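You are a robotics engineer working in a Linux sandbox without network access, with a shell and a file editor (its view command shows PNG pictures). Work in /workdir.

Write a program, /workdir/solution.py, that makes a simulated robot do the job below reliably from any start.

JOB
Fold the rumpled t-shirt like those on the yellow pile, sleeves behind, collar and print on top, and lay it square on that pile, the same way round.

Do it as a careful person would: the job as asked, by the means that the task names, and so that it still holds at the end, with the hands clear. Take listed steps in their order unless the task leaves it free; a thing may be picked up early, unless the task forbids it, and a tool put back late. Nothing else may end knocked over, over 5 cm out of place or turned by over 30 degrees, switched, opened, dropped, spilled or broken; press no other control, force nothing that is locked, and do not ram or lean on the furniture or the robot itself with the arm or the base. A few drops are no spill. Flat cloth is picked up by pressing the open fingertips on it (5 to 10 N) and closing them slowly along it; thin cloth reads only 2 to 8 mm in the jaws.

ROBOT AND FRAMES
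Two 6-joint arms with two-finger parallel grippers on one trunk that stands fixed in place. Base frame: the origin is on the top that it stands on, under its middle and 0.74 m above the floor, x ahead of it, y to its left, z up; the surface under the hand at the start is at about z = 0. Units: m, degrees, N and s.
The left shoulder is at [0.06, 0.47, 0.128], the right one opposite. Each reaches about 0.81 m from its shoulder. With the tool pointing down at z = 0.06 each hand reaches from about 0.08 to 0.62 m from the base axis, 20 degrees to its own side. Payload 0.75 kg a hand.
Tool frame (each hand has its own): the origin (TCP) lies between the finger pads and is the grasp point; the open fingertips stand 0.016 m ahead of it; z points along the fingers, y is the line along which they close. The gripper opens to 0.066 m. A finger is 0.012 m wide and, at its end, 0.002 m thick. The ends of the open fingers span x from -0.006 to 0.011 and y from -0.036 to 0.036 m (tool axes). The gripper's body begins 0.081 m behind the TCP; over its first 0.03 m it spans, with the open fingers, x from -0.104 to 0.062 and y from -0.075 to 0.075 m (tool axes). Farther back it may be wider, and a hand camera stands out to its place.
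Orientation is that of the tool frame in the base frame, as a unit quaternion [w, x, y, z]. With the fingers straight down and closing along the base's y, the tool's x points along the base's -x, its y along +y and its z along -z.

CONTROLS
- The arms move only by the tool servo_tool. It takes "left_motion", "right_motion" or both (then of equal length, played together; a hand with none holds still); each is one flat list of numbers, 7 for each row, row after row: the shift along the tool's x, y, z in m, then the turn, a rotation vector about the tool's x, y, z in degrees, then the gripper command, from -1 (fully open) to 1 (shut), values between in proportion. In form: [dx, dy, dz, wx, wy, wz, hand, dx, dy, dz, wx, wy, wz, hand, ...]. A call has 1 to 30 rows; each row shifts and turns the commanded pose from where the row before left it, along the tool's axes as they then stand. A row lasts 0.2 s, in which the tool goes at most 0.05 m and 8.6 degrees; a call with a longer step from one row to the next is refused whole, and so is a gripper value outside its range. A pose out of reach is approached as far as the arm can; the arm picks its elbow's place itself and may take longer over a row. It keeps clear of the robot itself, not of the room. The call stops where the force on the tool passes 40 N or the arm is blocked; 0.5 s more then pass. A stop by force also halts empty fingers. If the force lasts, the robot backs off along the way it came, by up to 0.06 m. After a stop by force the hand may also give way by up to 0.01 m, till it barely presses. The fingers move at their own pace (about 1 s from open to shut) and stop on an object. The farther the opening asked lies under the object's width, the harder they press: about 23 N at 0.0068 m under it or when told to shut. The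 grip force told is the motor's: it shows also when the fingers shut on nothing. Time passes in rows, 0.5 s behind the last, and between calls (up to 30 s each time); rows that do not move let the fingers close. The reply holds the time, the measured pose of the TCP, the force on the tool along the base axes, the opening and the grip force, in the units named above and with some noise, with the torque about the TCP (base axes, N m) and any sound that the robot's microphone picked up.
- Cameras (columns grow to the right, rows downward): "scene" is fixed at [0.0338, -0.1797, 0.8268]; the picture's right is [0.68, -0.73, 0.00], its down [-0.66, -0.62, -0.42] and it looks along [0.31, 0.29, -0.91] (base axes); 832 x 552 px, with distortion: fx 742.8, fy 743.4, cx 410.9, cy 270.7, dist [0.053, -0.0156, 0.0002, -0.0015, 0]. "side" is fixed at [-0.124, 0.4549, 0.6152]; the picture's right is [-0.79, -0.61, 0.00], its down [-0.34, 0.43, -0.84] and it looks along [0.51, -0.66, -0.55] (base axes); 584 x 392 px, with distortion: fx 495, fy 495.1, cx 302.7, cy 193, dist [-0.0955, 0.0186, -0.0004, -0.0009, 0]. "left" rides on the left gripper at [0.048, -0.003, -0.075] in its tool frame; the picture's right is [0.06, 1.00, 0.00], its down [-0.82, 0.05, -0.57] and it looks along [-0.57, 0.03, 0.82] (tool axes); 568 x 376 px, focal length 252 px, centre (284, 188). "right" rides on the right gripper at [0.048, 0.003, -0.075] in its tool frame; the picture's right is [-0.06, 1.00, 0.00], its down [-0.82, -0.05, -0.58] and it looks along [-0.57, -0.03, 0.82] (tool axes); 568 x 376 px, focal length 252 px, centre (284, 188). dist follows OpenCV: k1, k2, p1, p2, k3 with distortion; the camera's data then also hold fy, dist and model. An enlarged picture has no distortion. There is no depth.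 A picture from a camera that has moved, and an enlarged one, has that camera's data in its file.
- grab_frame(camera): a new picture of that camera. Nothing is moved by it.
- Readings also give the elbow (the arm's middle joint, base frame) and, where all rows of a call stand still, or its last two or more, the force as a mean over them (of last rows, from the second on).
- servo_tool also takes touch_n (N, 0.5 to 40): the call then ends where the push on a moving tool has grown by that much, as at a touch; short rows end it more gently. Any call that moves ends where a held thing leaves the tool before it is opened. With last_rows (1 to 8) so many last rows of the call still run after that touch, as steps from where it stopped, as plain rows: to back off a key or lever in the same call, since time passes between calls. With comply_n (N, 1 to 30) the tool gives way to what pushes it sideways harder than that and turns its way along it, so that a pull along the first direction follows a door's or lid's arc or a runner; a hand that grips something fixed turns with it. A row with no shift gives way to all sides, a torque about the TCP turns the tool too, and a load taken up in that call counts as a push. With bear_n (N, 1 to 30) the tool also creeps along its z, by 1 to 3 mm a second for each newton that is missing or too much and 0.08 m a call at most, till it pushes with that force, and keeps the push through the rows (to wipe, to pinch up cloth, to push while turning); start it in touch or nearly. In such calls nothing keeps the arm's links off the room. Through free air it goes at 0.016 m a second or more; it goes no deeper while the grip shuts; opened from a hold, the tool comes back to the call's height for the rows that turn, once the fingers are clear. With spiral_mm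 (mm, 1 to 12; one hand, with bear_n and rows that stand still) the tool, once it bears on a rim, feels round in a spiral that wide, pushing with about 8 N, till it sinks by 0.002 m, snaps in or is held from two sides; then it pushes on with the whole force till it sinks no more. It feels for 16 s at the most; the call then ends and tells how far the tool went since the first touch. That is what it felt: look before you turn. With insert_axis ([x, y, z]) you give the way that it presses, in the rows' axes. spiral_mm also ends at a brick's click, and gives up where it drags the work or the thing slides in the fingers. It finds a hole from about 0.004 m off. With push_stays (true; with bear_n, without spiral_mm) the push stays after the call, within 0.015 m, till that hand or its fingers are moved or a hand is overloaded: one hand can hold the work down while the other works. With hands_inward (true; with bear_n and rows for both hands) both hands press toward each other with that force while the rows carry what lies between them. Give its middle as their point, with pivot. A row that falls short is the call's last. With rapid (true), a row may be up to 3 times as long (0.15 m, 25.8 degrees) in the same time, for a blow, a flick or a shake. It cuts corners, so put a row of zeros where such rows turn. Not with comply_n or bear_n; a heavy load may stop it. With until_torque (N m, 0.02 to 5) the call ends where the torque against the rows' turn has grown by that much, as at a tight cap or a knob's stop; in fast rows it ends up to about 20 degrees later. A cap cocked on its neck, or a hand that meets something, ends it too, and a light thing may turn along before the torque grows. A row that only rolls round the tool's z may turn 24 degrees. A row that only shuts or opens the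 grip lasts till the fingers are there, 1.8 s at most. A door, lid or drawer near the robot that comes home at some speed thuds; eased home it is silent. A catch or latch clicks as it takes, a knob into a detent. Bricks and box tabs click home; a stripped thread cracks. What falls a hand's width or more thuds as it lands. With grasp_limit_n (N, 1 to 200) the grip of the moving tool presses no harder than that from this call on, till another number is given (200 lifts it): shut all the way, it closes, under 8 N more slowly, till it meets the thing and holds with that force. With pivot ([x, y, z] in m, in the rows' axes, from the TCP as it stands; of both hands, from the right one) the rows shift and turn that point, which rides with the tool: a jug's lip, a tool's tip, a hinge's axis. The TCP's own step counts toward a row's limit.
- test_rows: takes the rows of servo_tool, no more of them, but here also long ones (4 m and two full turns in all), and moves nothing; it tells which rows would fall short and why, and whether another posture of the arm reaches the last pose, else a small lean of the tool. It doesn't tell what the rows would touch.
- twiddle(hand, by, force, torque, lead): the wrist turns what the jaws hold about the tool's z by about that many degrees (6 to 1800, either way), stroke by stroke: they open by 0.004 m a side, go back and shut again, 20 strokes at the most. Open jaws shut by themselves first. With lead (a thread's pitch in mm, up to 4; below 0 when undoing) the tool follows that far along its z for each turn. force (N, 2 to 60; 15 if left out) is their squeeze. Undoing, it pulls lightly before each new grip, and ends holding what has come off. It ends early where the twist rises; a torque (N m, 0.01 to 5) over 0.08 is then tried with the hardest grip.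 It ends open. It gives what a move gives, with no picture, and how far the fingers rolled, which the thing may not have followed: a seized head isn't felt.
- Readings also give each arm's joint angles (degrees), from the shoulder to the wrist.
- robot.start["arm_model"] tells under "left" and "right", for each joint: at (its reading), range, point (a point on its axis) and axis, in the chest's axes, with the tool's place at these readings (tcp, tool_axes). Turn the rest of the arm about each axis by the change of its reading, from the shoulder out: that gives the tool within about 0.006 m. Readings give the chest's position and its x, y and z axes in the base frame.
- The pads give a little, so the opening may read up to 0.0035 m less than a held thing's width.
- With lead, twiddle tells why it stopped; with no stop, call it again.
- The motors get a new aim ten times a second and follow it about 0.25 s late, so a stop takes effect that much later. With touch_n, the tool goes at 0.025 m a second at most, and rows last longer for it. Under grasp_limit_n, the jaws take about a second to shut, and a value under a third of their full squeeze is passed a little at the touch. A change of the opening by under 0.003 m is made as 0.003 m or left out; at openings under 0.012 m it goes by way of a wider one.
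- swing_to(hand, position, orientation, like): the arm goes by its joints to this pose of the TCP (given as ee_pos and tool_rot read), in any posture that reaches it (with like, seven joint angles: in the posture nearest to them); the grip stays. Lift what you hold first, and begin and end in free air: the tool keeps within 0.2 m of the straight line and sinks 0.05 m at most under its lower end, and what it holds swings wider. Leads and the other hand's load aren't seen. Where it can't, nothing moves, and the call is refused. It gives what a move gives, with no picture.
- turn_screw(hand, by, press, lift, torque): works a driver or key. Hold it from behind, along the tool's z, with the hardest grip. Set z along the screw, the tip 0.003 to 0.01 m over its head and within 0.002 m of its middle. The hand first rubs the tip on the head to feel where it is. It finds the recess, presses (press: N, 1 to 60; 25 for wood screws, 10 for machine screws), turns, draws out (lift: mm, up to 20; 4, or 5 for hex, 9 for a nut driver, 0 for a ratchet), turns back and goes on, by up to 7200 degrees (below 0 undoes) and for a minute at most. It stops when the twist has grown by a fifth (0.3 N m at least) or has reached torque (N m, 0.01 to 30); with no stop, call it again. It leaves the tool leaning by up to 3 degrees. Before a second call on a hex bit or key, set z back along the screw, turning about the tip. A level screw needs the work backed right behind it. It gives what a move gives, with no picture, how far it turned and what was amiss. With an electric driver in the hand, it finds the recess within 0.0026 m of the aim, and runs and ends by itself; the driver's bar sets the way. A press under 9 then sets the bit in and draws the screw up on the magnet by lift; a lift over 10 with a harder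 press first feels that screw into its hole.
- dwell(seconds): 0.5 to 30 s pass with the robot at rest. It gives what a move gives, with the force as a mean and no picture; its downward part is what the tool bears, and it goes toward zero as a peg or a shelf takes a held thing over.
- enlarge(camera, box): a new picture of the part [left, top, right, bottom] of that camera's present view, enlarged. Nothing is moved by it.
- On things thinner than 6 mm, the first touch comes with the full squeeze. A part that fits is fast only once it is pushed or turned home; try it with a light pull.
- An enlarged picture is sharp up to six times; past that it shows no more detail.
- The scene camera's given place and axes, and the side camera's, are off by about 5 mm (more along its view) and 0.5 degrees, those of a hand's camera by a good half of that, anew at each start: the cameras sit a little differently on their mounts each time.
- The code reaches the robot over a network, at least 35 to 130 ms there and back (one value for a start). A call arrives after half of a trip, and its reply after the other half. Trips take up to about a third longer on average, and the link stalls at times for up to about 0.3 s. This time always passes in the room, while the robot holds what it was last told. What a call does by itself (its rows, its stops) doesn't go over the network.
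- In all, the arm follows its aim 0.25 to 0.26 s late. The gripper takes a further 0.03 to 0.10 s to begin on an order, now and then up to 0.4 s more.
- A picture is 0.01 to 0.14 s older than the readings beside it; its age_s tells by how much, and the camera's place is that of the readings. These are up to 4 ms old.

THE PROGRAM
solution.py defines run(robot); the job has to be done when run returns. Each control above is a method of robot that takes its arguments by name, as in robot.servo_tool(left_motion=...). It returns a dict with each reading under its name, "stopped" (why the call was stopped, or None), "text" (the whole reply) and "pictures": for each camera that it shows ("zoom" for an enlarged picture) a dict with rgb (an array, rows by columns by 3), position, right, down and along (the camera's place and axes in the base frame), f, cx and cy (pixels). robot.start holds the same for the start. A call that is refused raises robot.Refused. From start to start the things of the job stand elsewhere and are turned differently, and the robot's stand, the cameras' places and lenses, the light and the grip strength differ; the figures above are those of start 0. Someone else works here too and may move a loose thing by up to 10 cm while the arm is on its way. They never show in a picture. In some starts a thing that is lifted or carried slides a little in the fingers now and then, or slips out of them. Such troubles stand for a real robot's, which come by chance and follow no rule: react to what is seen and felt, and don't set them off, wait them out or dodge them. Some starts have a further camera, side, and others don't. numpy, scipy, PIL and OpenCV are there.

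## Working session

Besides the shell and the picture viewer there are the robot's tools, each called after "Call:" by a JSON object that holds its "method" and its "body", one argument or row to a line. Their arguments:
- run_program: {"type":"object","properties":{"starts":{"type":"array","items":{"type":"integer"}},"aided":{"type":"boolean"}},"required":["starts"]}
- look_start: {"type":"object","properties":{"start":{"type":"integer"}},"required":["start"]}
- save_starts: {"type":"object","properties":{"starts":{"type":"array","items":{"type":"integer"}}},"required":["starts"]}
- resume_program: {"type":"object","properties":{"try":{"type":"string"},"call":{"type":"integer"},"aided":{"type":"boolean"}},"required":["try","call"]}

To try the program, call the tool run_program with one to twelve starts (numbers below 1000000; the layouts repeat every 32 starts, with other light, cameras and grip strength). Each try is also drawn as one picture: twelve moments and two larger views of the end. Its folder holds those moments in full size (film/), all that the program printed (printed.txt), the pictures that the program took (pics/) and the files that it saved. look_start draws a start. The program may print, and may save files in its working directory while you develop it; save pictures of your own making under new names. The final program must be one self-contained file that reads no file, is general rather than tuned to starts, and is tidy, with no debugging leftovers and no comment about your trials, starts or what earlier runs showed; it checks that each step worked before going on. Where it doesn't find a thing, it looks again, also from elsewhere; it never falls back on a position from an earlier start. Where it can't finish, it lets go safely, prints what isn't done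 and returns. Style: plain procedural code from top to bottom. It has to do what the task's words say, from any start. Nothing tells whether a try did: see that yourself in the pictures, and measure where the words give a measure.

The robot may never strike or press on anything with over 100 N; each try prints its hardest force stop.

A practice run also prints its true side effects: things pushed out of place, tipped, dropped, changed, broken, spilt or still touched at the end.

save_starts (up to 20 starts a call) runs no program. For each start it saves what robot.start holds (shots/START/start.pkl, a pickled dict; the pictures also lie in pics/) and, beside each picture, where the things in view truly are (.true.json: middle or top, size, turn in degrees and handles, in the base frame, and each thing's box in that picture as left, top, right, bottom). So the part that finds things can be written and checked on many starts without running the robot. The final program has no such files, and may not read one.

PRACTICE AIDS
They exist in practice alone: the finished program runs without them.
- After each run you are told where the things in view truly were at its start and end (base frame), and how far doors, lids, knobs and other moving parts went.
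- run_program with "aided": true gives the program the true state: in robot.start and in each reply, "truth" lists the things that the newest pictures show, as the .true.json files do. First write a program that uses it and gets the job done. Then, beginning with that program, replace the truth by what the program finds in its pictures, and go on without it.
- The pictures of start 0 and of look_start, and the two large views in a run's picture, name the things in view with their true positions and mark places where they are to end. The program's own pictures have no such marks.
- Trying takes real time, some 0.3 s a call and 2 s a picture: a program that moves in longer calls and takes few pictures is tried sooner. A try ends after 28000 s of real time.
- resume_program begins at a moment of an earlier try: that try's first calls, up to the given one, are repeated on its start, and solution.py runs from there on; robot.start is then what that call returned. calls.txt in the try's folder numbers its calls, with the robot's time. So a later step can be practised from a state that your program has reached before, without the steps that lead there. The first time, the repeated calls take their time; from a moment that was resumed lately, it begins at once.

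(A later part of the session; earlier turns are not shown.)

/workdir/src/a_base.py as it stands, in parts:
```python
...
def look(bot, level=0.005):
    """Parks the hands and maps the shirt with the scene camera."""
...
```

```bash
cd /workdir; cat src/d_fold.py src/e_lay.py src/z_run.py src/dev_hooks.py mk.sh
```

```text
# ---------------------------------------------------------------- folding

def follow(body, old, new):
    """The body's frame moved along with the part of the outline that two maps share."""
    nearness = np.exp(-0.5 * (ndimage.distance_transform_edt(~(new["mask"] ^ ndimage.binary_erosion(new["mask"]))) / 2) ** 2)
    nearness = np.pad(nearness, 60).astype(np.float32)
    outline, best = outline_of(old) - body["hem"], (-1, None, None)
    for turn in sorted(np.arange(-20, 20.1, 1.0), key=abs):
        turned = Rotation.from_euler("z", turn, degrees=True).apply(outline) + body["hem"]
        cells = np.round((turned - new["points"][0, 0])[:, :2] / CELL).astype(int)
        corner = cells.min(0)
        stamp = np.zeros(np.ptp(cells, axis=0) + 1, np.float32)
        stamp[tuple((cells - corner).T)] = 1 / len(cells)
        _, score, _, (column, row) = cv2.minMaxLoc(cv2.matchTemplate(nearness, stamp, cv2.TM_CCORR))
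        if score > best[0] + 0.01:
            best = (score, turn, CELL * np.append(np.array([row, column]) - 60 - corner, 0))
    dev_log("follow", *best)  #D
    if best[0] < 0.3:
        raise Setback("the shirt has lost its shape")
    return {**body, "hem": body["hem"] + best[2], "heading": body["heading"] + best[1]}


def flat_shirt(bot):
    """Checks that the shirt lies flat and face down; returns the map and the body's frame."""
    view = look(bot)
    body = body_frame(view, 0)
    up, side = shirt_coordinates(body, view["cloth"])
    body["length"] = up[np.abs(side) < 0.08].max()
    dev_log("flat", body, side.min(), side.max())  #D
    return view, body


def fold_hem_corner(bot, hand, view, body, attempt):
    point = hem_corner(view, body, SIDE[hand], 0.002 + 0.003 * attempt)
    if not pinch(bot, view, {hand: (point, level_tool(hand, point, body["heading"]))}, 0.03):
        return False
    end = on_shirt(body, 0.014, SIDE[hand] * (HEM_WIDTH + 0.015 - BODY_WIDTH / 2))
    fold_over(bot, {hand: (end, tool(body["heading"], 25, body["heading"] + 90 * SIDE[hand]))}, 0.04, steps=8)
    return True


def fold_sleeve(bot, hand, view, body, attempt):
    outward = body["heading"] + 90 * SIDE[hand]
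    point = tip(view["cloth"], outward, 0.012) - (0.002 + 0.004 * attempt) * unit(outward)
    if not pinch(bot, view, {hand: (point, level_tool(hand, point, body["heading"]))}, 0.026):
        return False
    up, side = shirt_coordinates(body, point)
    end = on_shirt(body, min(up, 0.29), SIDE[hand] * (CHEST_WIDTH + 0.015) - side)
    fold_over(bot, {hand: (end, tool(body["heading"]))}, 0.08, end_z=0.032)
    return True


HEM_WIDTH = 0.162
CHEST_WIDTH = 0.168


def fold_sides(bot, view, body):
    """Folds the sleeves and then the hem's corners in over the back."""
    for fold in (fold_sleeve, fold_hem_corner):
        for hand in HANDS:
            for attempt in range(4):
                done = fold(bot, hand, view, body, attempt)
                old, view = view, look(bot)
                body = follow(body, old, view)
                if done:
                    break
            else:
                raise Setback("a side could not be pinched")
    up, side = shirt_coordinates(body, view["cloth"])  #D
    dev_log("strip", *[[side[np.abs(up - u) < 0.005].max(), side[np.abs(up - u) < 0.005].min()] for u in (0.02, 0.1, 0.2, 0.3)], up.min(), up.max())  #D
    return view, body


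def fold_in_half(bot, view, body):
    """Takes the hem in both hands and lays it on the shoulders."""
    for attempt in range(4):
        up, side = shirt_coordinates(body, view["cloth"])
        grips, ends = {}, {}
        for hand in HANDS:
            across = SIDE[hand] * ((SIDE[hand] * side[up < 0.03]).max() - 0.02)
            point = on_shirt(body, up[np.abs(side - across) < 0.008].min() + 0.004 + 0.003 * attempt, across)
            yaw, end = body["heading"] + 85 * SIDE[hand], on_shirt(body, 0.335, across)
            grips[hand], ends[hand] = (point, level_tool(hand, point, yaw, 18)), (end, level_tool(hand, end, yaw, 18))
        if pinch(bot, view, grips, 0.036):
            fold_over(bot, ends, 0.12, end_z=0.04, steps=14)
            return
        old, view = view, look(bot)
        body = follow(body, old, view)
    raise Setback("the hem could not be pinched")


# ---------------------------------------------------------------- laying it on the pile

def measure_pile(bot):
    """Finds the pile again and looks closely at its two near corners."""
    pile = find_pile(bot, [bot["pile"]["middle"], *PILE_GUESSES])
    seen, corners = {}, {}
    for hand in HANDS:
        seen[hand] = (pile["middle"] - pile["length"] / 2 * unit(pile["heading"])
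                      + SIDE[hand] * pile["width"] / 2 * unit(pile["heading"] + 90))
        above = at_height(seen[hand] + [0.03, -0.01 * SIDE[hand], 0], pile["top"] + 0.06)
        outward = above - SHOULDER["right"]
        above[:2] += max(0.17 - np.hypot(*outward[:2]), 0) * unit(bearing(outward))[:2]
        move(bot, {"right": goal(above + 0.05 * UP, tool(0, 15, 180))}, {"right": goal(above)})
        offset = find_offset(bot, "right", pile["view"], seen[hand], np.zeros(3))
        if offset is None:
            raise Setback("the pile's corners are not to be seen")
        corners[hand] = seen[hand] + offset
    move(bot, {"right": goal(above + 0.1 * UP)})
    edge = corners["left"] - corners["right"]
    heading = bearing(edge) - 90
    middle = (corners["left"] + corners["right"]) / 2 + PILE_LENGTH / 2 * unit(heading)
    bot["pile"] = {**pile, "middle": middle, "heading": heading, "width": np.linalg.norm(edge), "length": PILE_LENGTH}
    dev_log("pile fine", bot["pile"], "top est", 0.385 - 0.325 * np.linalg.norm(edge) / pile["width"])  #D


def take_by_the_fold(bot):
    """Pinches the two far corners of the folded shirt; returns the bearing of its fold's normal."""
    for attempt in range(4):
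        view = look(bot, 0.012)
        box = rectangle(view["cloth"])
        out = (view["cloth"] - box["middle"]) @ unit(box["heading"])
        side = (view["cloth"] - box["middle"]) @ unit(box["heading"] + 90)
        slope, end = edge_line(side, out, np.arange(-0.06, 0.061, 0.01))
        heading = box["heading"] - np.degrees(np.arctan(slope))
        grips = {}
        for hand, yaw, lean in (("left", -90, 40), ("right", -88, 30)):
            across = SIDE[hand] * ((SIDE[hand] * side[np.abs(out - end + 0.02) < 0.012]).max() - 0.014)
            point = (box["middle"] + (end + slope * across - 0.006 - 0.003 * attempt) * unit(box["heading"])
                     + across * unit(box["heading"] + 90))
            grips[hand] = (point, level_tool(hand, point, heading + yaw, lean))
        dev_log("packet", box, heading)  #D
        dev_marks(bot, view, [grips[hand][0] for hand in HANDS])  #D
        if pinch(bot, view, grips, 0.04, clearance=0.055):
            return grips["left"][0] - grips["right"][0]
    raise Setback("the folded shirt could not be pinched")


def draped(pile, span, hanging, skew):
    """Where the two grips are while so much of the folded shirt still hangs over its place on the pile.

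    With a skew it rises from the pile along a slanted line, which brings both grips toward the left arm.
    """
    foot = pile["middle"] + (pile["length"] / 2 - 0.005 - max(DROP - hanging, 0)) * unit(pile["heading"])
    line = unit(pile["heading"] + 90 + skew)
    rise = np.radians(np.interp(hanging, (0.03, 0.1, DROP), (45, 68, 90)))
    upward = np.sin(rise) * UP - np.cos(rise) * unit(pile["heading"] + skew)
    sine, cosine = np.sin(np.radians(skew)), np.cos(np.radians(skew))
    middle = at_height(foot, pile["top"] + 0.005) + hanging * (sine * line + cosine * upward)
    return {hand: middle + SIDE[hand] * span / 2 * (cosine * line - sine * upward) for hand in HANDS}


DROP = 0.19
PILE_LENGTH = 0.197


def lay_on_pile(bot):
    """Lifts the folded shirt by its fold and drapes it onto the pile from the far edge, print up."""
    line = take_by_the_fold(bot)
    pile, span = bot["pile"], np.linalg.norm(line)
    apart = bot["offset"]["left"] - bot["offset"]["right"]
    heading = bearing(line) - 90
    carry(bot, *[{hand: goal(at_height(bot["aim"][hand][0], z) - back * unit(heading)) for hand in HANDS}
                 for back, z in ((0.005, 0.08), (0.04, 0.16), (0.06, 0.24), (0.04, 0.29))], stride=0.025)
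    stations = []
    for hanging in (DROP + 0.025, DROP, 0.16, 0.13, 0.1, 0.07, 0.035):
        for skew in np.arange(0, 30, 0.5):
            grips = draped(pile, span, hanging, skew)
            grips["left"] = grips["left"] + apart
            if np.linalg.norm(grips["left"] - SHOULDER["left"]) < 0.792:
                break
        dev_log("station", grips, skew)  #D
        yaw = pile["heading"] + skew - 90
        stations.append({"left": goal(grips["left"], tool(yaw, 45, bearing(grips["left"] - SHOULDER["left"]))),
                         "right": goal(grips["right"], tool(yaw, 10, yaw + 180))})
    carry(bot, stations[0], stride=0.025)
    dev_rep(bot, "over")  #D
    dev_shot(bot, "over")  #D
    carry(bot, *stations[1:], stride=0.02)
    dev_rep(bot, "laid")  #D
    dev_shot(bot, "laid")  #D
    release(bot, HANDS)


PILE_GUESSES = [np.array([x, y, 0]) for x, y in ((0.29, -0.32), (0.4, -0.25), (0.3, -0.45))]


def begin(robot):
    bot = {"robot": robot, "reading": robot.start, "cameras": list(robot.start["pictures"]),
           "offset": {hand: np.zeros(3) for hand in HANDS}, "looks": {hand: 0 for hand in HANDS}}
    if "left_ee_pos" not in robot.start: bot["reading"] = robot.dwell(seconds=0.5)  #D
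    bot["aim"] = {hand: (position(bot, hand), orientation(bot, hand), FULL_OPENING) for hand in HANDS}
    return bot


def work(bot):
    bot["pile"] = find_pile(bot, PILE_GUESSES)
    lay_sideways(bot)
    lay_face_down(bot, 0)
    turn_collar_out(bot)
    view, body = flat_shirt(bot)
    view, body = fold_sides(bot, view, body)
    fold_in_half(bot, view, body)
    park(bot)
    measure_pile(bot)
    lay_on_pile(bot)
    park(bot)
    view_from_above(bot, bot["pile"]["view"]["cloth"].mean(0), 0.075)
    dev_log("END", DEV["truth"])


def run(robot):
    bot = begin(robot)
    try:
        work(bot)
    except Exception as e:
        import traceback
        dev_log(traceback.format_exc())
        print(repr(e), traceback.extract_tb(e.__traceback__)[2].name)


# ======== development hooks
import pickle
DEV = {"n": 0, "k": 0, "truth": None}
def dev_fmt(v):
    if isinstance(v, np.ndarray): return str(np.round(v, 4).tolist())
    if isinstance(v, (float, np.floating)): return f"{v:.4f}"
    if isinstance(v, dict): return "{" + " ".join(f"{k}={dev_fmt(x)}" for k, x in v.items() if k not in ("view", "camera")) + "}"
    if isinstance(v, (list, tuple)): return "[" + " ".join(dev_fmt(x) for x in v) + "]"
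    return str(v)
def dev_log(*a):
    with open("log.txt", "a") as f: print(f"#{DEV['n']}", *[dev_fmt(x) for x in a], file=f)
def dev_call(bot, reply):
    DEV["n"] += 1
    t = [t for t in reply.get("truth") or [] if t["name"] == "yellow t-shirt"]
    if t: DEV["truth"] = t[0]
    head = reply["text"].split("clock")[0].strip()
    if "left_ee_pos" in reply and (head or reply["stopped"]): dev_log("NOTE", reply["stopped"], head[:300].replace("\n", " | "))
def dev_rep(bot, tag):
    r = bot["reading"]
    dev_log(tag, f"t={r['clock']}", *[f"{h[0]}: p={r[h+'_ee_pos']} e={dev_fmt(position(bot,h)-bot['aim'][h][0])} F={r[h+'_wrist_force']} gap={r[h+'_finger_gap']};" for h in HANDS])
def dev_pinch(bot, pts):
    r = bot["reading"]
    dev_log("pinch", f"t={r['clock']}", *[f"{h[0]}: p={r[h+'_ee_pos']} miss={dev_fmt((position(bot,h)-p)[:2])} Fz={r[h+'_wrist_force'][2]} gap={r[h+'_finger_gap']};" for h, p in pts.items()])
def dev_image(bot, tag, im):
    DEV["k"] += 1
    cv2.imwrite(f"d{DEV['k']:02d}_{DEV['n']:03d}_{tag}.png", np.ascontiguousarray(np.clip(im, 0, 255).astype(np.uint8)[::-1, ::-1, ::-1]))
def dev_draw(view, pts=()):
    im = view["colours"].copy()
    im[view["mask"] ^ ndimage.binary_erosion(view["mask"])] = (255, 0, 255)
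    for p in pts:
        i, j = np.round((p[:2] - view["points"][0, 0, :2]) / CELL).astype(int)
        cv2.circle(im, (int(j), int(i)), 2, (255, 0, 0), -1)
    return im[:, 100:]
def dev_view(bot, view):
    t = DEV["truth"]
    dev_log("look", f"t={bot['reading']['clock']}", "err", bot["offset"], *(["own", t["own_corners"], "neck", t["neck"], t["lies_open"], t["top_z"]] if t else []))
    dev_image(bot, "look", dev_draw(view))
    with open(f"state_{DEV['n']:03d}.pkl", "wb") as f:
        pickle.dump({k: ({a: b for a, b in v.items() if a != "view"} if k == "pile" else v) for k, v in bot.items() if k not in ("robot", "reading")}, f)
def dev_marks(bot, view, pts): dev_image(bot, "marks", dev_draw(view, pts))
def dev_match(bot, hand, colours, inside, mapped, best, score, shift, point, expected):
    im = colours * (0.4 + 0.6 * inside[..., None]); n = im.shape[0]
    m = mapped[best[0]:best[0] + n, best[1]:best[1] + n]
    im[m ^ ndimage.binary_erosion(m, border_value=1)] = (255, 0, 255)
    cv2.circle(im, (int(n // 2 + shift[1] / CELL), int(n // 2 + shift[0] / CELL)), 1, (255, 0, 0), -1)
    dev_log("match", hand, point[:2], "shift", shift, "total", shift + expected[:2], "score", float(score))
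    dev_image(bot, "match_" + hand[0], cv2.resize(im, (240, 240), interpolation=cv2.INTER_NEAREST))

STARTS={0: [0.034, -0.18, 0.827], 1: [0.118, -0.062, 0.84], 2: [0.09, -0.075, 1.126], 3: [0.082, 0.245, 0.841], 4: [0.123, 0.183, 0.867], 5: [0.023, 0.111, 0.885], 6: [0.121, -0.018, 0.852], 7: [0.036, -0.157, 1.06], 8: [0.265, 0.063, 0.86], 9: [0.027, -0.13, 0.803], 10: [0.07, -0.081, 0.821], 11: [0.191, 0.188, 0.916], 12: [-0.026, 0.156, 0.808], 13: [0.123, -0.011, 0.881], 14: [0.07, 0.204, 0.866], 15: [0.106, 0.035, 0.858], 16: [0.05, 0.151, 0.876], 17: [0.118, 0.139, 0.867], 18: [0.091, 0.147, 0.911], 19: [0.142, -0.205, 1.075], 20: [0.078, 0.196, 0.859], 21: [0.088, 0.053, 0.837], 22: [0.054, 0.066, 1.064], 23: [0.079, -0.069, 0.842], 24: [0.094, -0.123, 1.034], 25: [0.111, 0.05, 0.882], 26: [0.006, 0.14, 0.844], 27: [0.087, -0.006, 1.071], 28: [0.046, 0.017, 0.844], 29: [-0.013, 0.004, 1.085], 30: [0.018, 0.079, 0.856], 31: [0.102, 0.166, 0.868]}
def dev_start(bot):
    p = np.array(bot['robot'].start['pictures']['scene']['position'])
    return min(STARTS, key=lambda k: np.linalg.norm(p - STARTS[k]))

def dev_shot(bot, tag):
    cam = picture(bot, "side" if "side" in bot["cameras"] and tag != "hung" else "scene")
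    p = project(cam, (position(bot, "left") + position(bot, "right")) / 2 - [0.03, 0, 0.05]).astype(int)
    r = 170 if cam["rgb"].shape[1] > 700 else 110
    im = np.pad(cam["rgb"], ((400, 400), (400, 400), (0, 0)))[p[1] + 400 - r:p[1] + 400 + r, p[0] + 400 - r:p[0] + 400 + r]
    if im.size: dev_image(bot, tag, im[::-1, ::-1])
    dev_truth(bot, tag)

def dev_elbow(step):
    for hand, (point, rotation, _) in step.items():
        w = point - WRIST_TO_TCP * rotation.apply(UP) - SHOULDER[hand]
        d = np.linalg.norm(w)
        s = np.arcsin(w[2] / d) + np.arccos(min(d / (2 * ARM_LINK), 1))
        e = SHOULDER[hand] + ARM_LINK * (np.cos(s) * unit(bearing(w)) + np.sin(s) * UP)
        if hand == "left" and e[1] > max(0.5, DEV.get("elbow", 0) + 0.005):
            DEV["elbow"] = e[1]; dev_log("ELBOW", e, point)

def dev_end(bot):
    park(bot)
    p = bot["pile"]
    view_from_above(bot, p["middle"], 0.075)
    move(bot, {"right": goal(np.array([p["middle"][0] - 0.02, p["middle"][1] + 0.2, 0.2]), tool(-90, 25, -90))})
    cam = picture(bot, "right")
    dev_image(bot, "fromleft", cam["rgb"][:260, 100:468][::-1, ::-1])
    dev_truth(bot, "END")
    park(bot)

def dev_truth(bot, tag):
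    t = DEV["truth"]
    if t: dev_log(tag, "hem", np.array(t["own_corners"][:2]), "cuffs", np.array(t["own_corners"][2:]), "neck", np.array(t["neck"]), "top", t["top_z"], "corners", np.array(t["corners"])[:, :2])
def dev_resume(bot, run):
    import glob
    d = f"/workdir/runs/{run}_start{dev_start(bot)}"
    calls = [l.split() for l in open(d + "/calls.txt") if l[0].isdigit()]
    fs = {int(f[-7:-4]): f for f in glob.glob(d + "/state_*.pkl")}
    n = min((c for c in calls if int(c[0]) in fs), key=lambda c: abs(float(c[1]) - bot["reading"]["clock"]))[0]
    bot.update(pickle.load(open(fs[int(n)], "rb")))
    dev_log("resumed", n)

def dev_close(bot, tag, point, size=0.2, names=("scene", "side")):
    for name in names:
        if name not in bot["cameras"]: continue
        cam = bot["robot"].start["pictures"].get(name) or DEV.setdefault(name, None) or picture(bot, name)
        DEV[name] = cam
        p = project(cam, np.array(point)); r = size * cam["f"] / np.linalg.norm(np.array(point) - cam["position"])
        h, w = cam["rgb"].shape[:2]
        box = [int(max(p[0] - r, 0)), int(max(p[1] - r, 0)), int(min(p[0] + r, w)), int(min(p[1] + r, h))]
        if box[2] - box[0] < 20 or box[3] - box[1] < 20: continue
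        reply = bot["robot"].enlarge(camera=name, box=box); dev_call(bot, reply)
        dev_image(bot, tag, reply["pictures"]["zoom"]["rgb"][::-1, ::-1])
    dev_truth(bot, tag)
#!/bin/bash
# mk.sh [extra files]: development build; mk.sh final: clean build
cd /workdir/src
if [ "$1" = final ]; then cat [a-z]_*.py | grep -v '#D$' > ../solution.py
else cat [a-z]_*.py dev_hooks.py "$@" > ../solution.py; fi
cd ..; python3 -m py_compile solution.py; date
```

```bash
cd /workdir; cat ends.py sheet.py; cat src/exp5.txt src/exp6.txt; ls runs | tail -30; ls runs/037_start30 | head -80; cat shots/0/*scene*.true.json | head -c 3000
```

```text
#!/usr/bin/env python3
# ends.py run regex [starts]: the last 'above' picture (cropped) and other end pictures per start
import sys,glob,re,cv2,numpy as np
run=sys.argv[1]; pat=sys.argv[2]; H=int(sys.argv[3])
if run=='last': run=sorted(glob.glob('runs/*'))[-1].split('/')[1][:3]
ds=sorted([d for r in run.split(',') for d in glob.glob(f'runs/{r}_*')],key=lambda d:int(d.split('start')[1]))
if sys.argv[4:]: ds=[d for d in ds if d.split('start')[1] in sys.argv[4:]]
ims=[]
for d in ds:
    fs=[f for f in sorted(glob.glob(d+'/d*.png')) if re.search(pat,f)]+sorted(glob.glob(d+'/d*above.png'))[-1:]
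    for f in fs:
        im=cv2.imread(f)
        if 'above' in f: im=im[30:190,30:190]
        im=cv2.resize(im,(int(im.shape[1]*H/im.shape[0]),H),interpolation=cv2.INTER_CUBIC)
        cv2.putText(im,d.split('/')[1][:3]+'/'+d.split('start')[1],(2,12),0,.45,(255,255,255),1);ims.append(im)
rows=[[]]
for im in ims:
    if sum(i.shape[1] for i in rows[-1])+im.shape[1]>1900: rows.append([])
    rows[-1].append(im)
rows=[np.hstack(r) for r in rows];w=max(r.shape[1] for r in rows)
cv2.imwrite('v/a.png',np.vstack([np.pad(r,((0,2),(0,w-r.shape[1]),(0,0))) for r in rows]))
#!/usr/bin/env python3
# sheet.py run regex height [starts...] : one row of dev images per start
import sys,glob,re,cv2,numpy as np
run,pat,H=sys.argv[1],sys.argv[2],int(sys.argv[3])
if run=='last': run=sorted(glob.glob('runs/*'))[-1].split('/')[1][:3]
ds=sorted(glob.glob(f'runs/{run}_*'),key=lambda d:int(d.split('start')[1]))
if sys.argv[4:]: ds=[d for d in ds if d.split('start')[1] in sys.argv[4:]]
W=1900;rows=[];cur=[]
for d in ds:
    ims=[]
    for f in sorted(glob.glob(d+'/d*.png')):
        if not re.search(pat,f.split('/')[-1]): continue
        im=cv2.imread(f);im=cv2.resize(im,(int(im.shape[1]*H/im.shape[0]),H),interpolation=cv2.INTER_AREA if H<im.shape[0] else cv2.INTER_CUBIC)
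        cv2.putText(im,d.split('start')[1]+':'+f.split('/')[-1][1:-4],(2,12),0,.42,(255,255,255),1);ims.append(im)
    if cur and sum(i.shape[1] for i in cur+ims)>W: rows.append(cur);cur=[]
    for im in ims:
        if sum(i.shape[1] for i in cur)+im.shape[1]>W: rows.append(cur);cur=[]
        cur.append(im)
rows.append(cur);rows=[np.hstack(r) for r in rows if r];w=max(r.shape[1] for r in rows)
cv2.imwrite('v/a.png',np.vstack([np.pad(r,((0,2),(0,w-r.shape[1]),(0,0))) for r in rows]))

def work(bot):
    global ORDER, HEM_OPEN
    ORDER, HEM_OPEN = ((-1, 0.026), (-1, 0.034), (1, 0.036))[{0:0,1:0,22:0,7:1,9:1,13:1,14:2,30:2,6:2}[dev_start(bot)]]
    bot["pile"] = find_pile(bot, PILE_GUESSES)
    lay_sideways(bot)
    lay_face_down(bot, 0)
    turn_collar_out(bot)
    view, body = flat_shirt(bot)
    view, body = fold_sides(bot, view, body)
    fold_in_half(bot, view, body)
    park(bot)
    measure_pile(bot)
    lay_on_pile(bot)
    dev_end(bot)

def take_by_the_shoulders(bot):
    for attempt in range(4):
        view = look(bot, 0.006)
        box = rectangle(view["cloth"])
        out = (view["cloth"] - box["middle"]) @ unit(box["heading"])
        side = (view["cloth"] - box["middle"]) @ unit(box["heading"] + 90)
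        heading = box["heading"]
        grips = {}
        for hand, yaw, lean in (("left", -90, 30), ("right", 90, 15)):
            across = SIDE[hand] * ((SIDE[hand] * side[np.abs(out - out.min() - 0.06) < 0.012]).max() - 0.018)
            point = box["middle"] + (out[np.abs(side - across) < 0.006].min() + BITE + 0.003 * attempt) * unit(heading) + across * unit(heading + 90)
            grips[hand] = (point, tilt(level_tool(hand, point, heading + yaw, lean), TILT, heading))
        dev_log("packet", box, heading)  #D
        dev_marks(bot, view, [grips[hand][0] for hand in HANDS])  #D
        if pinch(bot, view, grips, OPEN, clearance=0.055):
            return grips, box
    raise Setback("the folded shirt could not be pinched")

BITE, TILT, OPEN = 0.012, 15, 0.05

def work(bot):
    dev_resume(bot, "037")
    grips, box = take_by_the_shoulders(bot)
    starts = {hand: bot["aim"][hand][0] for hand in HANDS}
    mid = (starts["left"] + starts["right"]) / 2
    dev_close(bot, "pinched", mid + [0.05, 0, 0], 0.15)
    carry(bot, *[{hand: goal(at_height(starts[hand], z) + out * unit(box["heading"])) for hand in HANDS}
                 for out, z in ((0.005, 0.07), (0.04, 0.14), (0.09, 0.20), (0.10, 0.27))], stride=0.025)
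    dev_rep(bot, "hung")
    dev_close(bot, "hung", mid + [0.1, 0, 0.17], 0.17)
035_start1
035_start14
035_start22
035_start3
035_start30
035_start7
035_start9
036_start0
036_start1
036_start13
036_start14
036_start19
036_start21
036_start22
036_start3
036_start30
036_start6
036_start7
036_start9
037_start0
037_start1
037_start13
037_start14
037_start22
037_start30
037_start6
037_start7
037_start9
038_start30
039_start30
calls.txt
d01_002_above.png
d02_004_look.png
d03_006_match_l.png
d04_007_match_r.png
d05_017_look.png
d06_019_match_l.png
d07_020_match_r.png
d08_030_look.png
d09_032_match_l.png
d10_033_match_r.png
d11_044_look.png
d12_046_match_l.png
d13_055_look.png
d14_057_match_r.png
d15_066_look.png
d16_068_match_l.png
d17_077_look.png
d18_079_match_r.png
d19_089_look.png
d20_091_match_l.png
d21_092_match_r.png
d22_104_above.png
d23_106_match_r.png
d24_108_match_r.png
d25_111_look.png
d26_111_marks.png
d27_113_match_l.png
d28_114_match_r.png
d29_122_over.png
d30_124_laid.png
d31_129_above.png
d32_131_fromleft.png
film
film.png
log.txt
pics
printed.txt
solution.py
state_004.pkl
state_017.pkl
state_030.pkl
state_044.pkl
state_055.pkl
state_066.pkl
state_077.pkl
state_089.pkl
state_111.pklcat: 'shots/0/*scene*.true.json': No such file or directory
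```

View /workdir/start0/pics/000_scene.png

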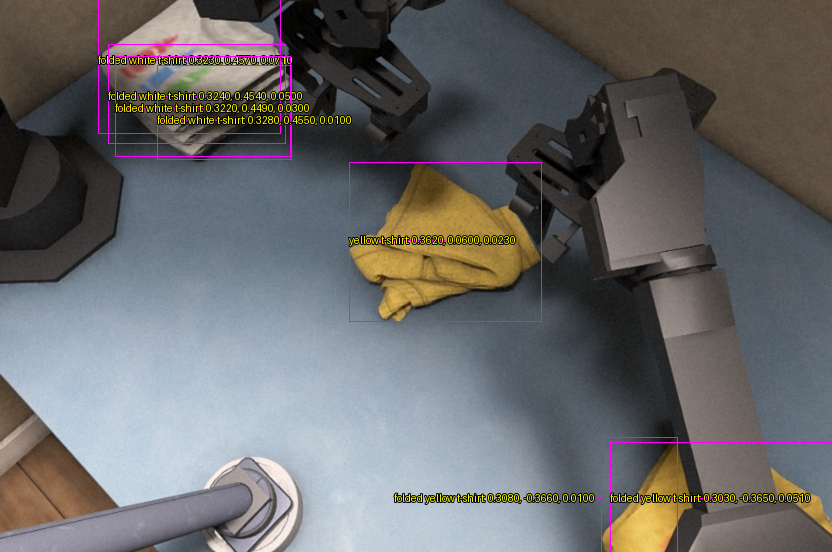

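```bash
cd /workdir; ./ends.py 037 'over|laid|fromleft' 230; grep -h END runs/037_*/log.txt; ls shots/0 shots/0/pics; cat shots/0/pics/*scene*true* | python3 -c "
import json,sys
d=json.load(sys.stdin)
for t in (d if isinstance(d,list) else d['things']):
    if 'yellow' in t['name']: print(t)"
```

```text
#138 END {name=yellow t-shirt centre=[0.2630 -0.3790 0.0750] corners=[[0.1730 -0.3050 0.0870] [0.2030 -0.4670 0.0790] [0.3790 -0.4580 0.0670] [0.3390 -0.2880 0.0650]] top_z=0.1010 own_corners=[[0.2830 -0.3110 0.0630] [0.3460 -0.4490 0.0640] [0.3130 -0.3570 0.0740] [0.2770 -0.4010 0.0710]] lies_open=0.3000 neck=[0.3710 -0.3670 0.0630]}
#174 END {name=yellow t-shirt centre=[0.3040 -0.3320 0.0690] corners=[[0.2000 -0.3990 0.0760] [0.3840 -0.4340 0.0290] [0.4070 -0.2330 0.0620] [0.2560 -0.2270 0.0690]] top_z=0.0980 own_corners=[[0.3520 -0.2500 0.0620] [0.3120 -0.4280 0.0250] [0.3350 -0.3210 0.0640] [0.3900 -0.2710 0.0620]] lies_open=0.3300 neck=[0.4100 -0.3730 0.0350]}
#181 END {name=yellow t-shirt centre=[0.2760 -0.3220 0.0760] corners=[[0.1900 -0.2470 0.0800] [0.1980 -0.3870 0.0610] [0.3980 -0.3710 0.0640] [0.3500 -0.2240 0.0720]] top_z=0.1060 own_corners=[[0.3490 -0.2420 0.0660] [0.3060 -0.4160 0.0260] [0.3360 -0.3060 0.0670] [0.3230 -0.3440 0.0850]] lies_open=0.2800 neck=[0.3810 -0.3230 0.0630]}
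#133 END {name=yellow t-shirt centre=[0.2430 -0.2840 0.0730] corners=[[0.1540 -0.3610 0.0850] [0.3300 -0.3770 0.0560] [0.3400 -0.2090 0.0790] [0.1860 -0.1790 0.0630]] top_z=0.0960 own_corners=[[0.2990 -0.1980 0.0630] [0.2600 -0.3680 0.0180] [0.2820 -0.2680 0.0660] [0.2860 -0.2780 0.0850]] lies_open=0.3100 neck=[0.3320 -0.3010 0.0630]}
#131 END {name=yellow t-shirt centre=[0.2800 -0.3410 0.0710] corners=[[0.1940 -0.4050 0.0730] [0.3840 -0.4290 0.0450] [0.3900 -0.2750 0.0700] [0.1950 -0.2640 0.0730]] top_z=0.1010 own_corners=[[0.3380 -0.2740 0.0650] [0.3320 -0.4280 0.0250] [0.3310 -0.3110 0.0630] [0.3240 -0.3600 0.0720]] lies_open=0.3000 neck=[0.3950 -0.3480 0.0620]}
#135 END {name=yellow t-shirt centre=[0.2960 -0.3650 0.0760] corners=[[0.2180 -0.2980 0.0770] [0.2120 -0.4450 0.0720] [0.4020 -0.4450 0.0580] [0.3940 -0.2760 0.0550]] top_z=0.1030 own_corners=[[0.3450 -0.2560 0.0410] [0.3290 -0.4420 0.0660] [0.3290 -0.3280 0.0740] [0.3340 -0.3800 0.0850]] lies_open=0.3200 neck=[0.4100 -0.3700 0.0530]}
#139 END {name=yellow t-shirt centre=[0.2120 -0.3160 0.0740] corners=[[0.1340 -0.2150 0.0470] [0.1330 -0.3760 0.0750] [0.3110 -0.4100 0.0650] [0.3150 -0.2570 0.0660]] top_z=0.1040 own_corners=[[0.2620 -0.2290 0.0380] [0.2600 -0.3680 0.0680] [0.2410 -0.3110 0.0830] [0.2080 -0.3300 0.0810]] lies_open=0.3100 neck=[0.3180 -0.3210 0.0630]}
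#133 END {name=yellow t-shirt centre=[0.2750 -0.3630 0.0760] corners=[[0.2100 -0.2670 0.0660] [0.2080 -0.4570 0.0760] [0.3730 -0.4530 0.0660] [0.3750 -0.2840 0.0610]] top_z=0.1100 own_corners=[[0.3410 -0.2870 0.0660] [0.3420 -0.4290 0.0620] [0.2810 -0.3760 0.0660] [0.2740 -0.3850 0.0820]] lies_open=0.3100 neck=[0.3850 -0.3680 0.0630]}
shots/0:
pics
start.pkl

shots/0/pics:
000_left.json
000_left.png
000_left.true.json
000_right.json
000_right.png
000_right.true.json
000_scene.json
000_scene.png
000_scene.true.json
000_side.json
000_side.png
000_side.true.json
{'name': 'yellow t-shirt', 'centre': [0.362, 0.06, 0.023], 'corners': [[0.246, 0.051, 0.013], [0.435, -0.036, 0.005], [0.438, 0.15, 0.004], [0.279, 0.138, 0.023]], 'top_z': 0.06, 'own_corners': [[0.44, 0.106, 0.002], [0.356, 0.14, 0.015], [0.282, 0.127, 0.011], [0.426, -0.026, 0.001]], 'lies_open': 0.24, 'neck': [0.249, 0.06, 0.015], 'box': [349, 162, 541, 321]}
{'name': 'folded yellow t-shirt', 'centre': [0.303, -0.365, 0.051], 'size': [0.18, 0.199, 0.02], 'yaw': -90.0, 'tilt': 0, 'foot_top_z': [0.041, 0.061], 'box': [610, 442, 843, 558]}
{'name': 'folded yellow t-shirt', 'centre': [0.303, -0.371, 0.03], 'size': [0.18, 0.199, 0.02], 'yaw': -89.0, 'tilt': 0, 'foot_top_z': [0.018, 0.043]}
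{'name': 'folded yellow t-shirt', 'centre': [0.308, -0.366, 0.01], 'size': [0.18, 0.199, 0.02], 'yaw': -91.0, 'tilt': 0, 'foot_top_z': [-0.002, 0.022], 'box': [601, 437, 677, 556]}
```

View /workdir/v/a.png

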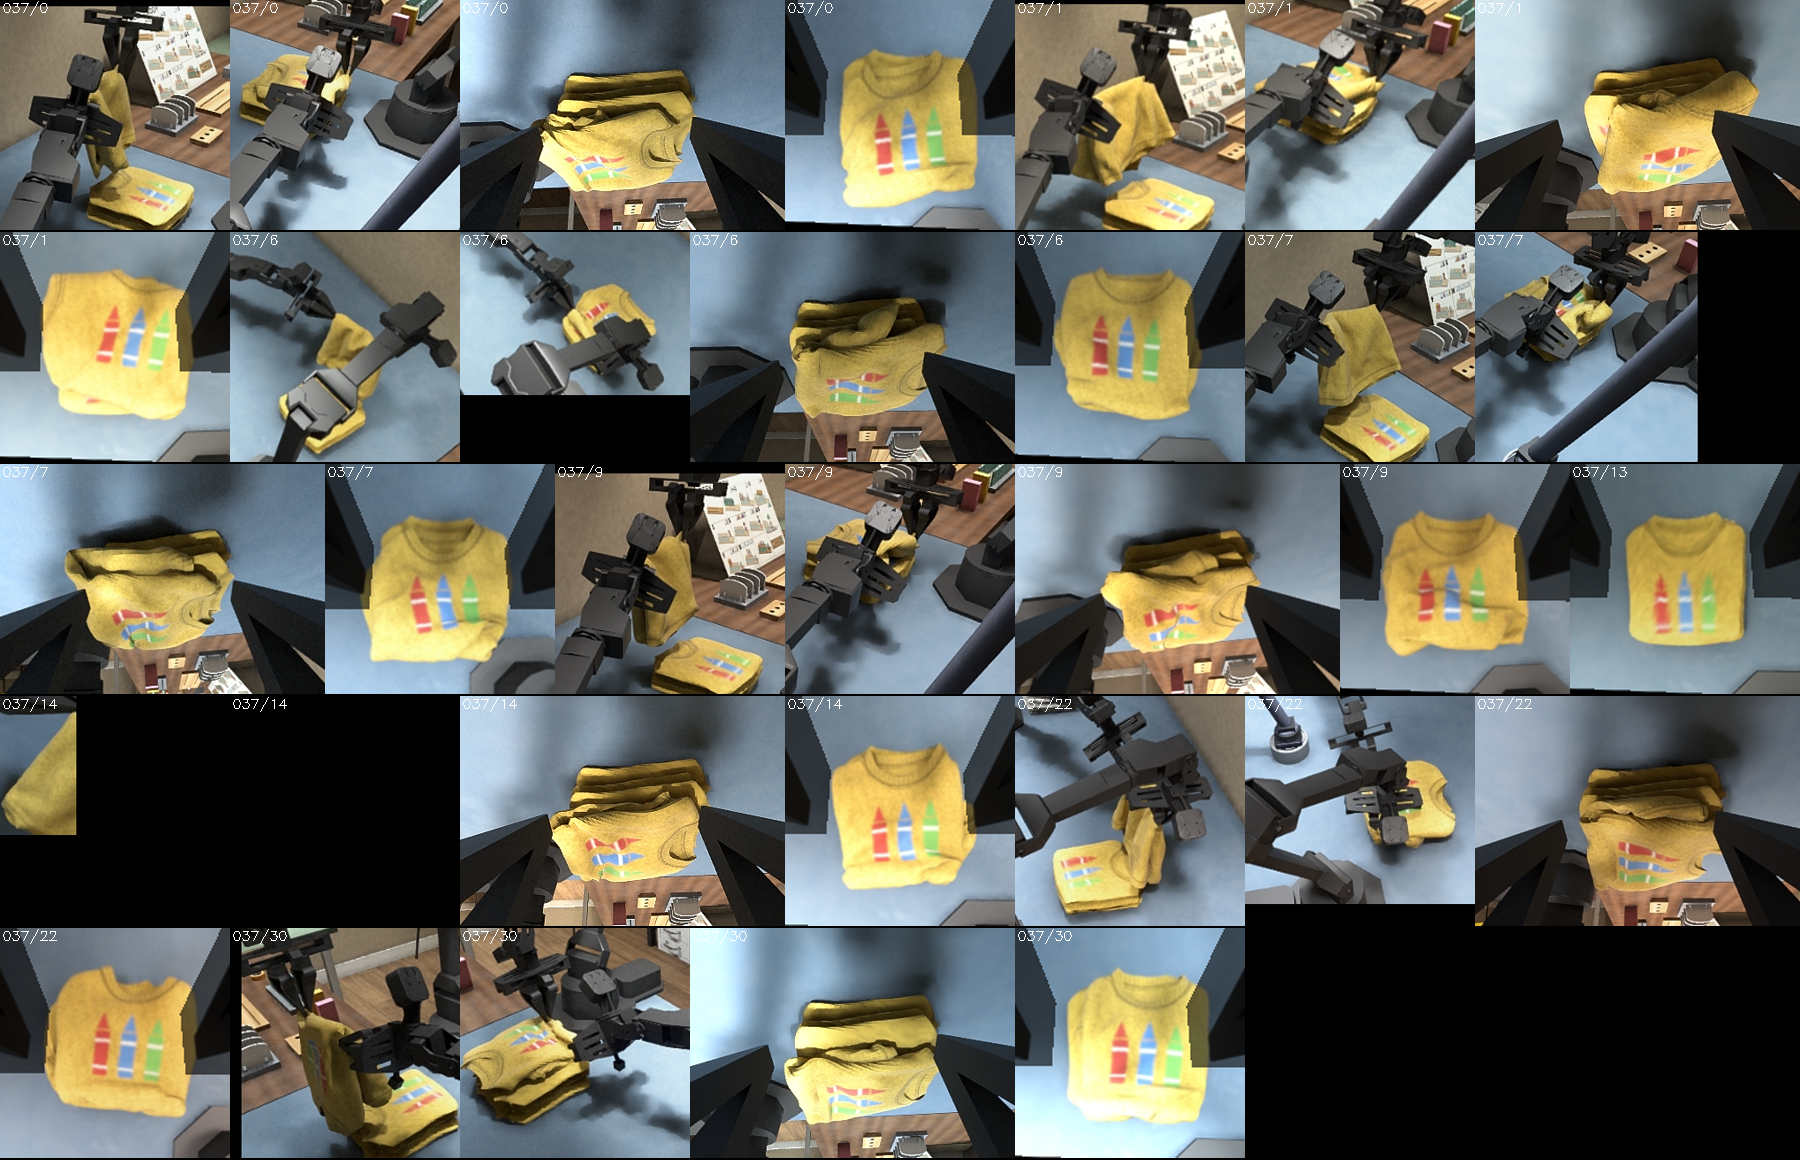

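```bash
cd /workdir; cat > crop.py <<'E'
#!/usr/bin/env python3
# crop.py run n height [starts]: the last n looks, cropped to the work area
import sys,glob,re,cv2,numpy as np
run=sys.argv[1]; n=int(sys.argv[2]); H=int(sys.argv[3])
if run=='last': run=sorted(glob.glob('runs/*'))[-1].split('/')[1][:3]
ds=sorted([d for r in run.split(',') for d in glob.glob(f'runs/{r}_*')],key=lambda d:int(d.split('start')[1]))
if sys.argv[4:]: ds=[d for d in ds if d.split('start')[1] in sys.argv[4:]]
ims=[]
for d in ds:
    for f in sorted(glob.glob(d+'/d*look.png'))[-n:]:
        im=cv2.imread(f)[25:275,95:265]
        im=cv2.resize(im,(int(im.shape[1]*H/im.shape[0]),H),interpolation=cv2.INTER_CUBIC)
        cv2.putText(im,d.split('/')[1][:3]+'/'+d.split('start')[1]+':'+f.split('_')[-2],(2,12),0,.45,(255,255,255),1);ims.append(im)
rows=[[]]
for im in ims:
    if sum(i.shape[1] for i in rows[-1])+im.shape[1]>1900: rows.append([])
    rows[-1].append(im)
rows=[np.hstack(r) for r in rows];w=max(r.shape[1] for r in rows)
cv2.imwrite('v/a.png',np.vstack([np.pad(r,((0,2),(0,w-r.shape[1]),(0,0))) for r in rows]))
E
chmod +x crop.py; ./crop.py 037 2 440; grep -h "pinch t" runs/037_start6/log.txt runs/037_start7/log.txt | cut -c1-230
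```

```text
#13 pinch t=12.8 l: p=[0.2466, 0.1648, 0.0188] miss=[0.0022, -0.0011] Fz=9.5 gap=0.003; r: p=[0.385, 0.0244, 0.0192] miss=[-0.0038, 0.0066] Fz=8.7 gap=0.0018;
#27 pinch t=35.8 l: p=[0.5414, -0.0033, 0.0254] miss=[-0.0034, -0.0072] Fz=11.4 gap=0.003; r: p=[0.155, 0.0239, 0.0156] miss=[0.0017, 0.0011] Fz=14.2 gap=0.0039;
#41 pinch t=58.8 l: p=[0.4663, 0.1698, 0.0147] miss=[-0.0023, -0.003] Fz=11.1 gap=0.0021; r: p=[0.4406, -0.0723, 0.0203] miss=[-0.0009, 0.0043] Fz=10.7 gap=0.0023;
#53 pinch t=84.2 l: p=[0.2737, 0.2328, 0.0179] miss=[0.0015, -0.0037] Fz=11.7 gap=0.0069;
#64 pinch t=104.7 r: p=[0.2532, -0.1675, 0.0183] miss=[-0.0006, 0.0007] Fz=9.8 gap=0.0046;
#75 pinch t=121.3 l: p=[0.545, 0.1221, 0.0209] miss=[-0.0021, -0.006] Fz=11.1 gap=0.0041;
#86 pinch t=136.0 r: p=[0.5177, -0.0877, 0.02] miss=[0.0007, 0.0044] Fz=10.1 gap=0.0028;
#100 pinch t=153.4 l: p=[0.5607, 0.0842, 0.0153] miss=[-0.0009, -0.0084] Fz=13.4 gap=0.003; r: p=[0.5656, -0.0067, 0.0222] miss=[-0.0022, 0.0062] Fz=8.3 gap=0.0023;
#123 pinch t=182.2 l: p=[0.3741, 0.1256, 0.0137] miss=[0.0002, -0.0042] Fz=13.1 gap=0.0044; r: p=[0.3938, -0.0372, 0.0226] miss=[-0.002, 0.0044] Fz=7.0 gap=0.0055;
#13 pinch t=12.1 l: p=[0.2691, 0.1132, 0.0196] miss=[0.0032, -0.0014] Fz=9.7 gap=0.0042; r: p=[0.3581, -0.0629, 0.0193] miss=[-0.0014, 0.0029] Fz=11.6 gap=0.002;
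#26 pinch t=38.4 l: p=[0.5269, 0.0126, 0.023] miss=[-0.0022, -0.0066] Fz=10.7 gap=0.0042; r: p=[0.1325, 0.0253, 0.0183] miss=[-0.0022, -0.0013] Fz=14.4 gap=0.0034;
#39 pinch t=60.1 l: p=[0.4898, 0.208, 0.0166] miss=[-0.001, -0.0019] Fz=9.0 gap=0.0028; r: p=[0.4406, -0.0305, 0.0237] miss=[-0.0026, 0.002] Fz=11.3 gap=0.0028;
#50 pinch t=80.8 l: p=[0.5508, 0.1957, 0.0173] miss=[-0.0045, -0.004] Fz=10.1 gap=0.0022;
#61 pinch t=95.2 r: p=[0.5006, -0.0587, 0.0193] miss=[0.0006, 0.0031] Fz=11.1 gap=0.0022;
#72 pinch t=109.0 l: p=[0.3519, 0.2958, 0.0186] miss=[-0.0013, -0.0014] Fz=11.7 gap=0.0025;
#82 pinch t=124.2 r: p=[0.2732, -0.067, 0.0201] miss=[-0.0013, -0.0032] Fz=5.9 gap=0.0;
#92 pinch t=137.0 r: p=[0.2734, -0.0569, 0.0199] miss=[0.0031, 0.0017] Fz=10.7 gap=0.002;
#105 pinch t=154.1 l: p=[0.5711, 0.1027, 0.0168] miss=[-0.0003, -0.0055] Fz=11.3 gap=0.0022; r: p=[0.5353, -0.0046, 0.0278] miss=[0.0003, 0.001] Fz=9.8 gap=0.0036;
#127 pinch t=183.7 l: p=[0.4047, 0.1814, 0.0152] miss=[0.0025, 0.0003] Fz=13.1 gap=0.0031; r: p=[0.3497, 0.0239, 0.0251] miss=[0.0004, 0.0015] Fz=9.6 gap=0.0031;
```

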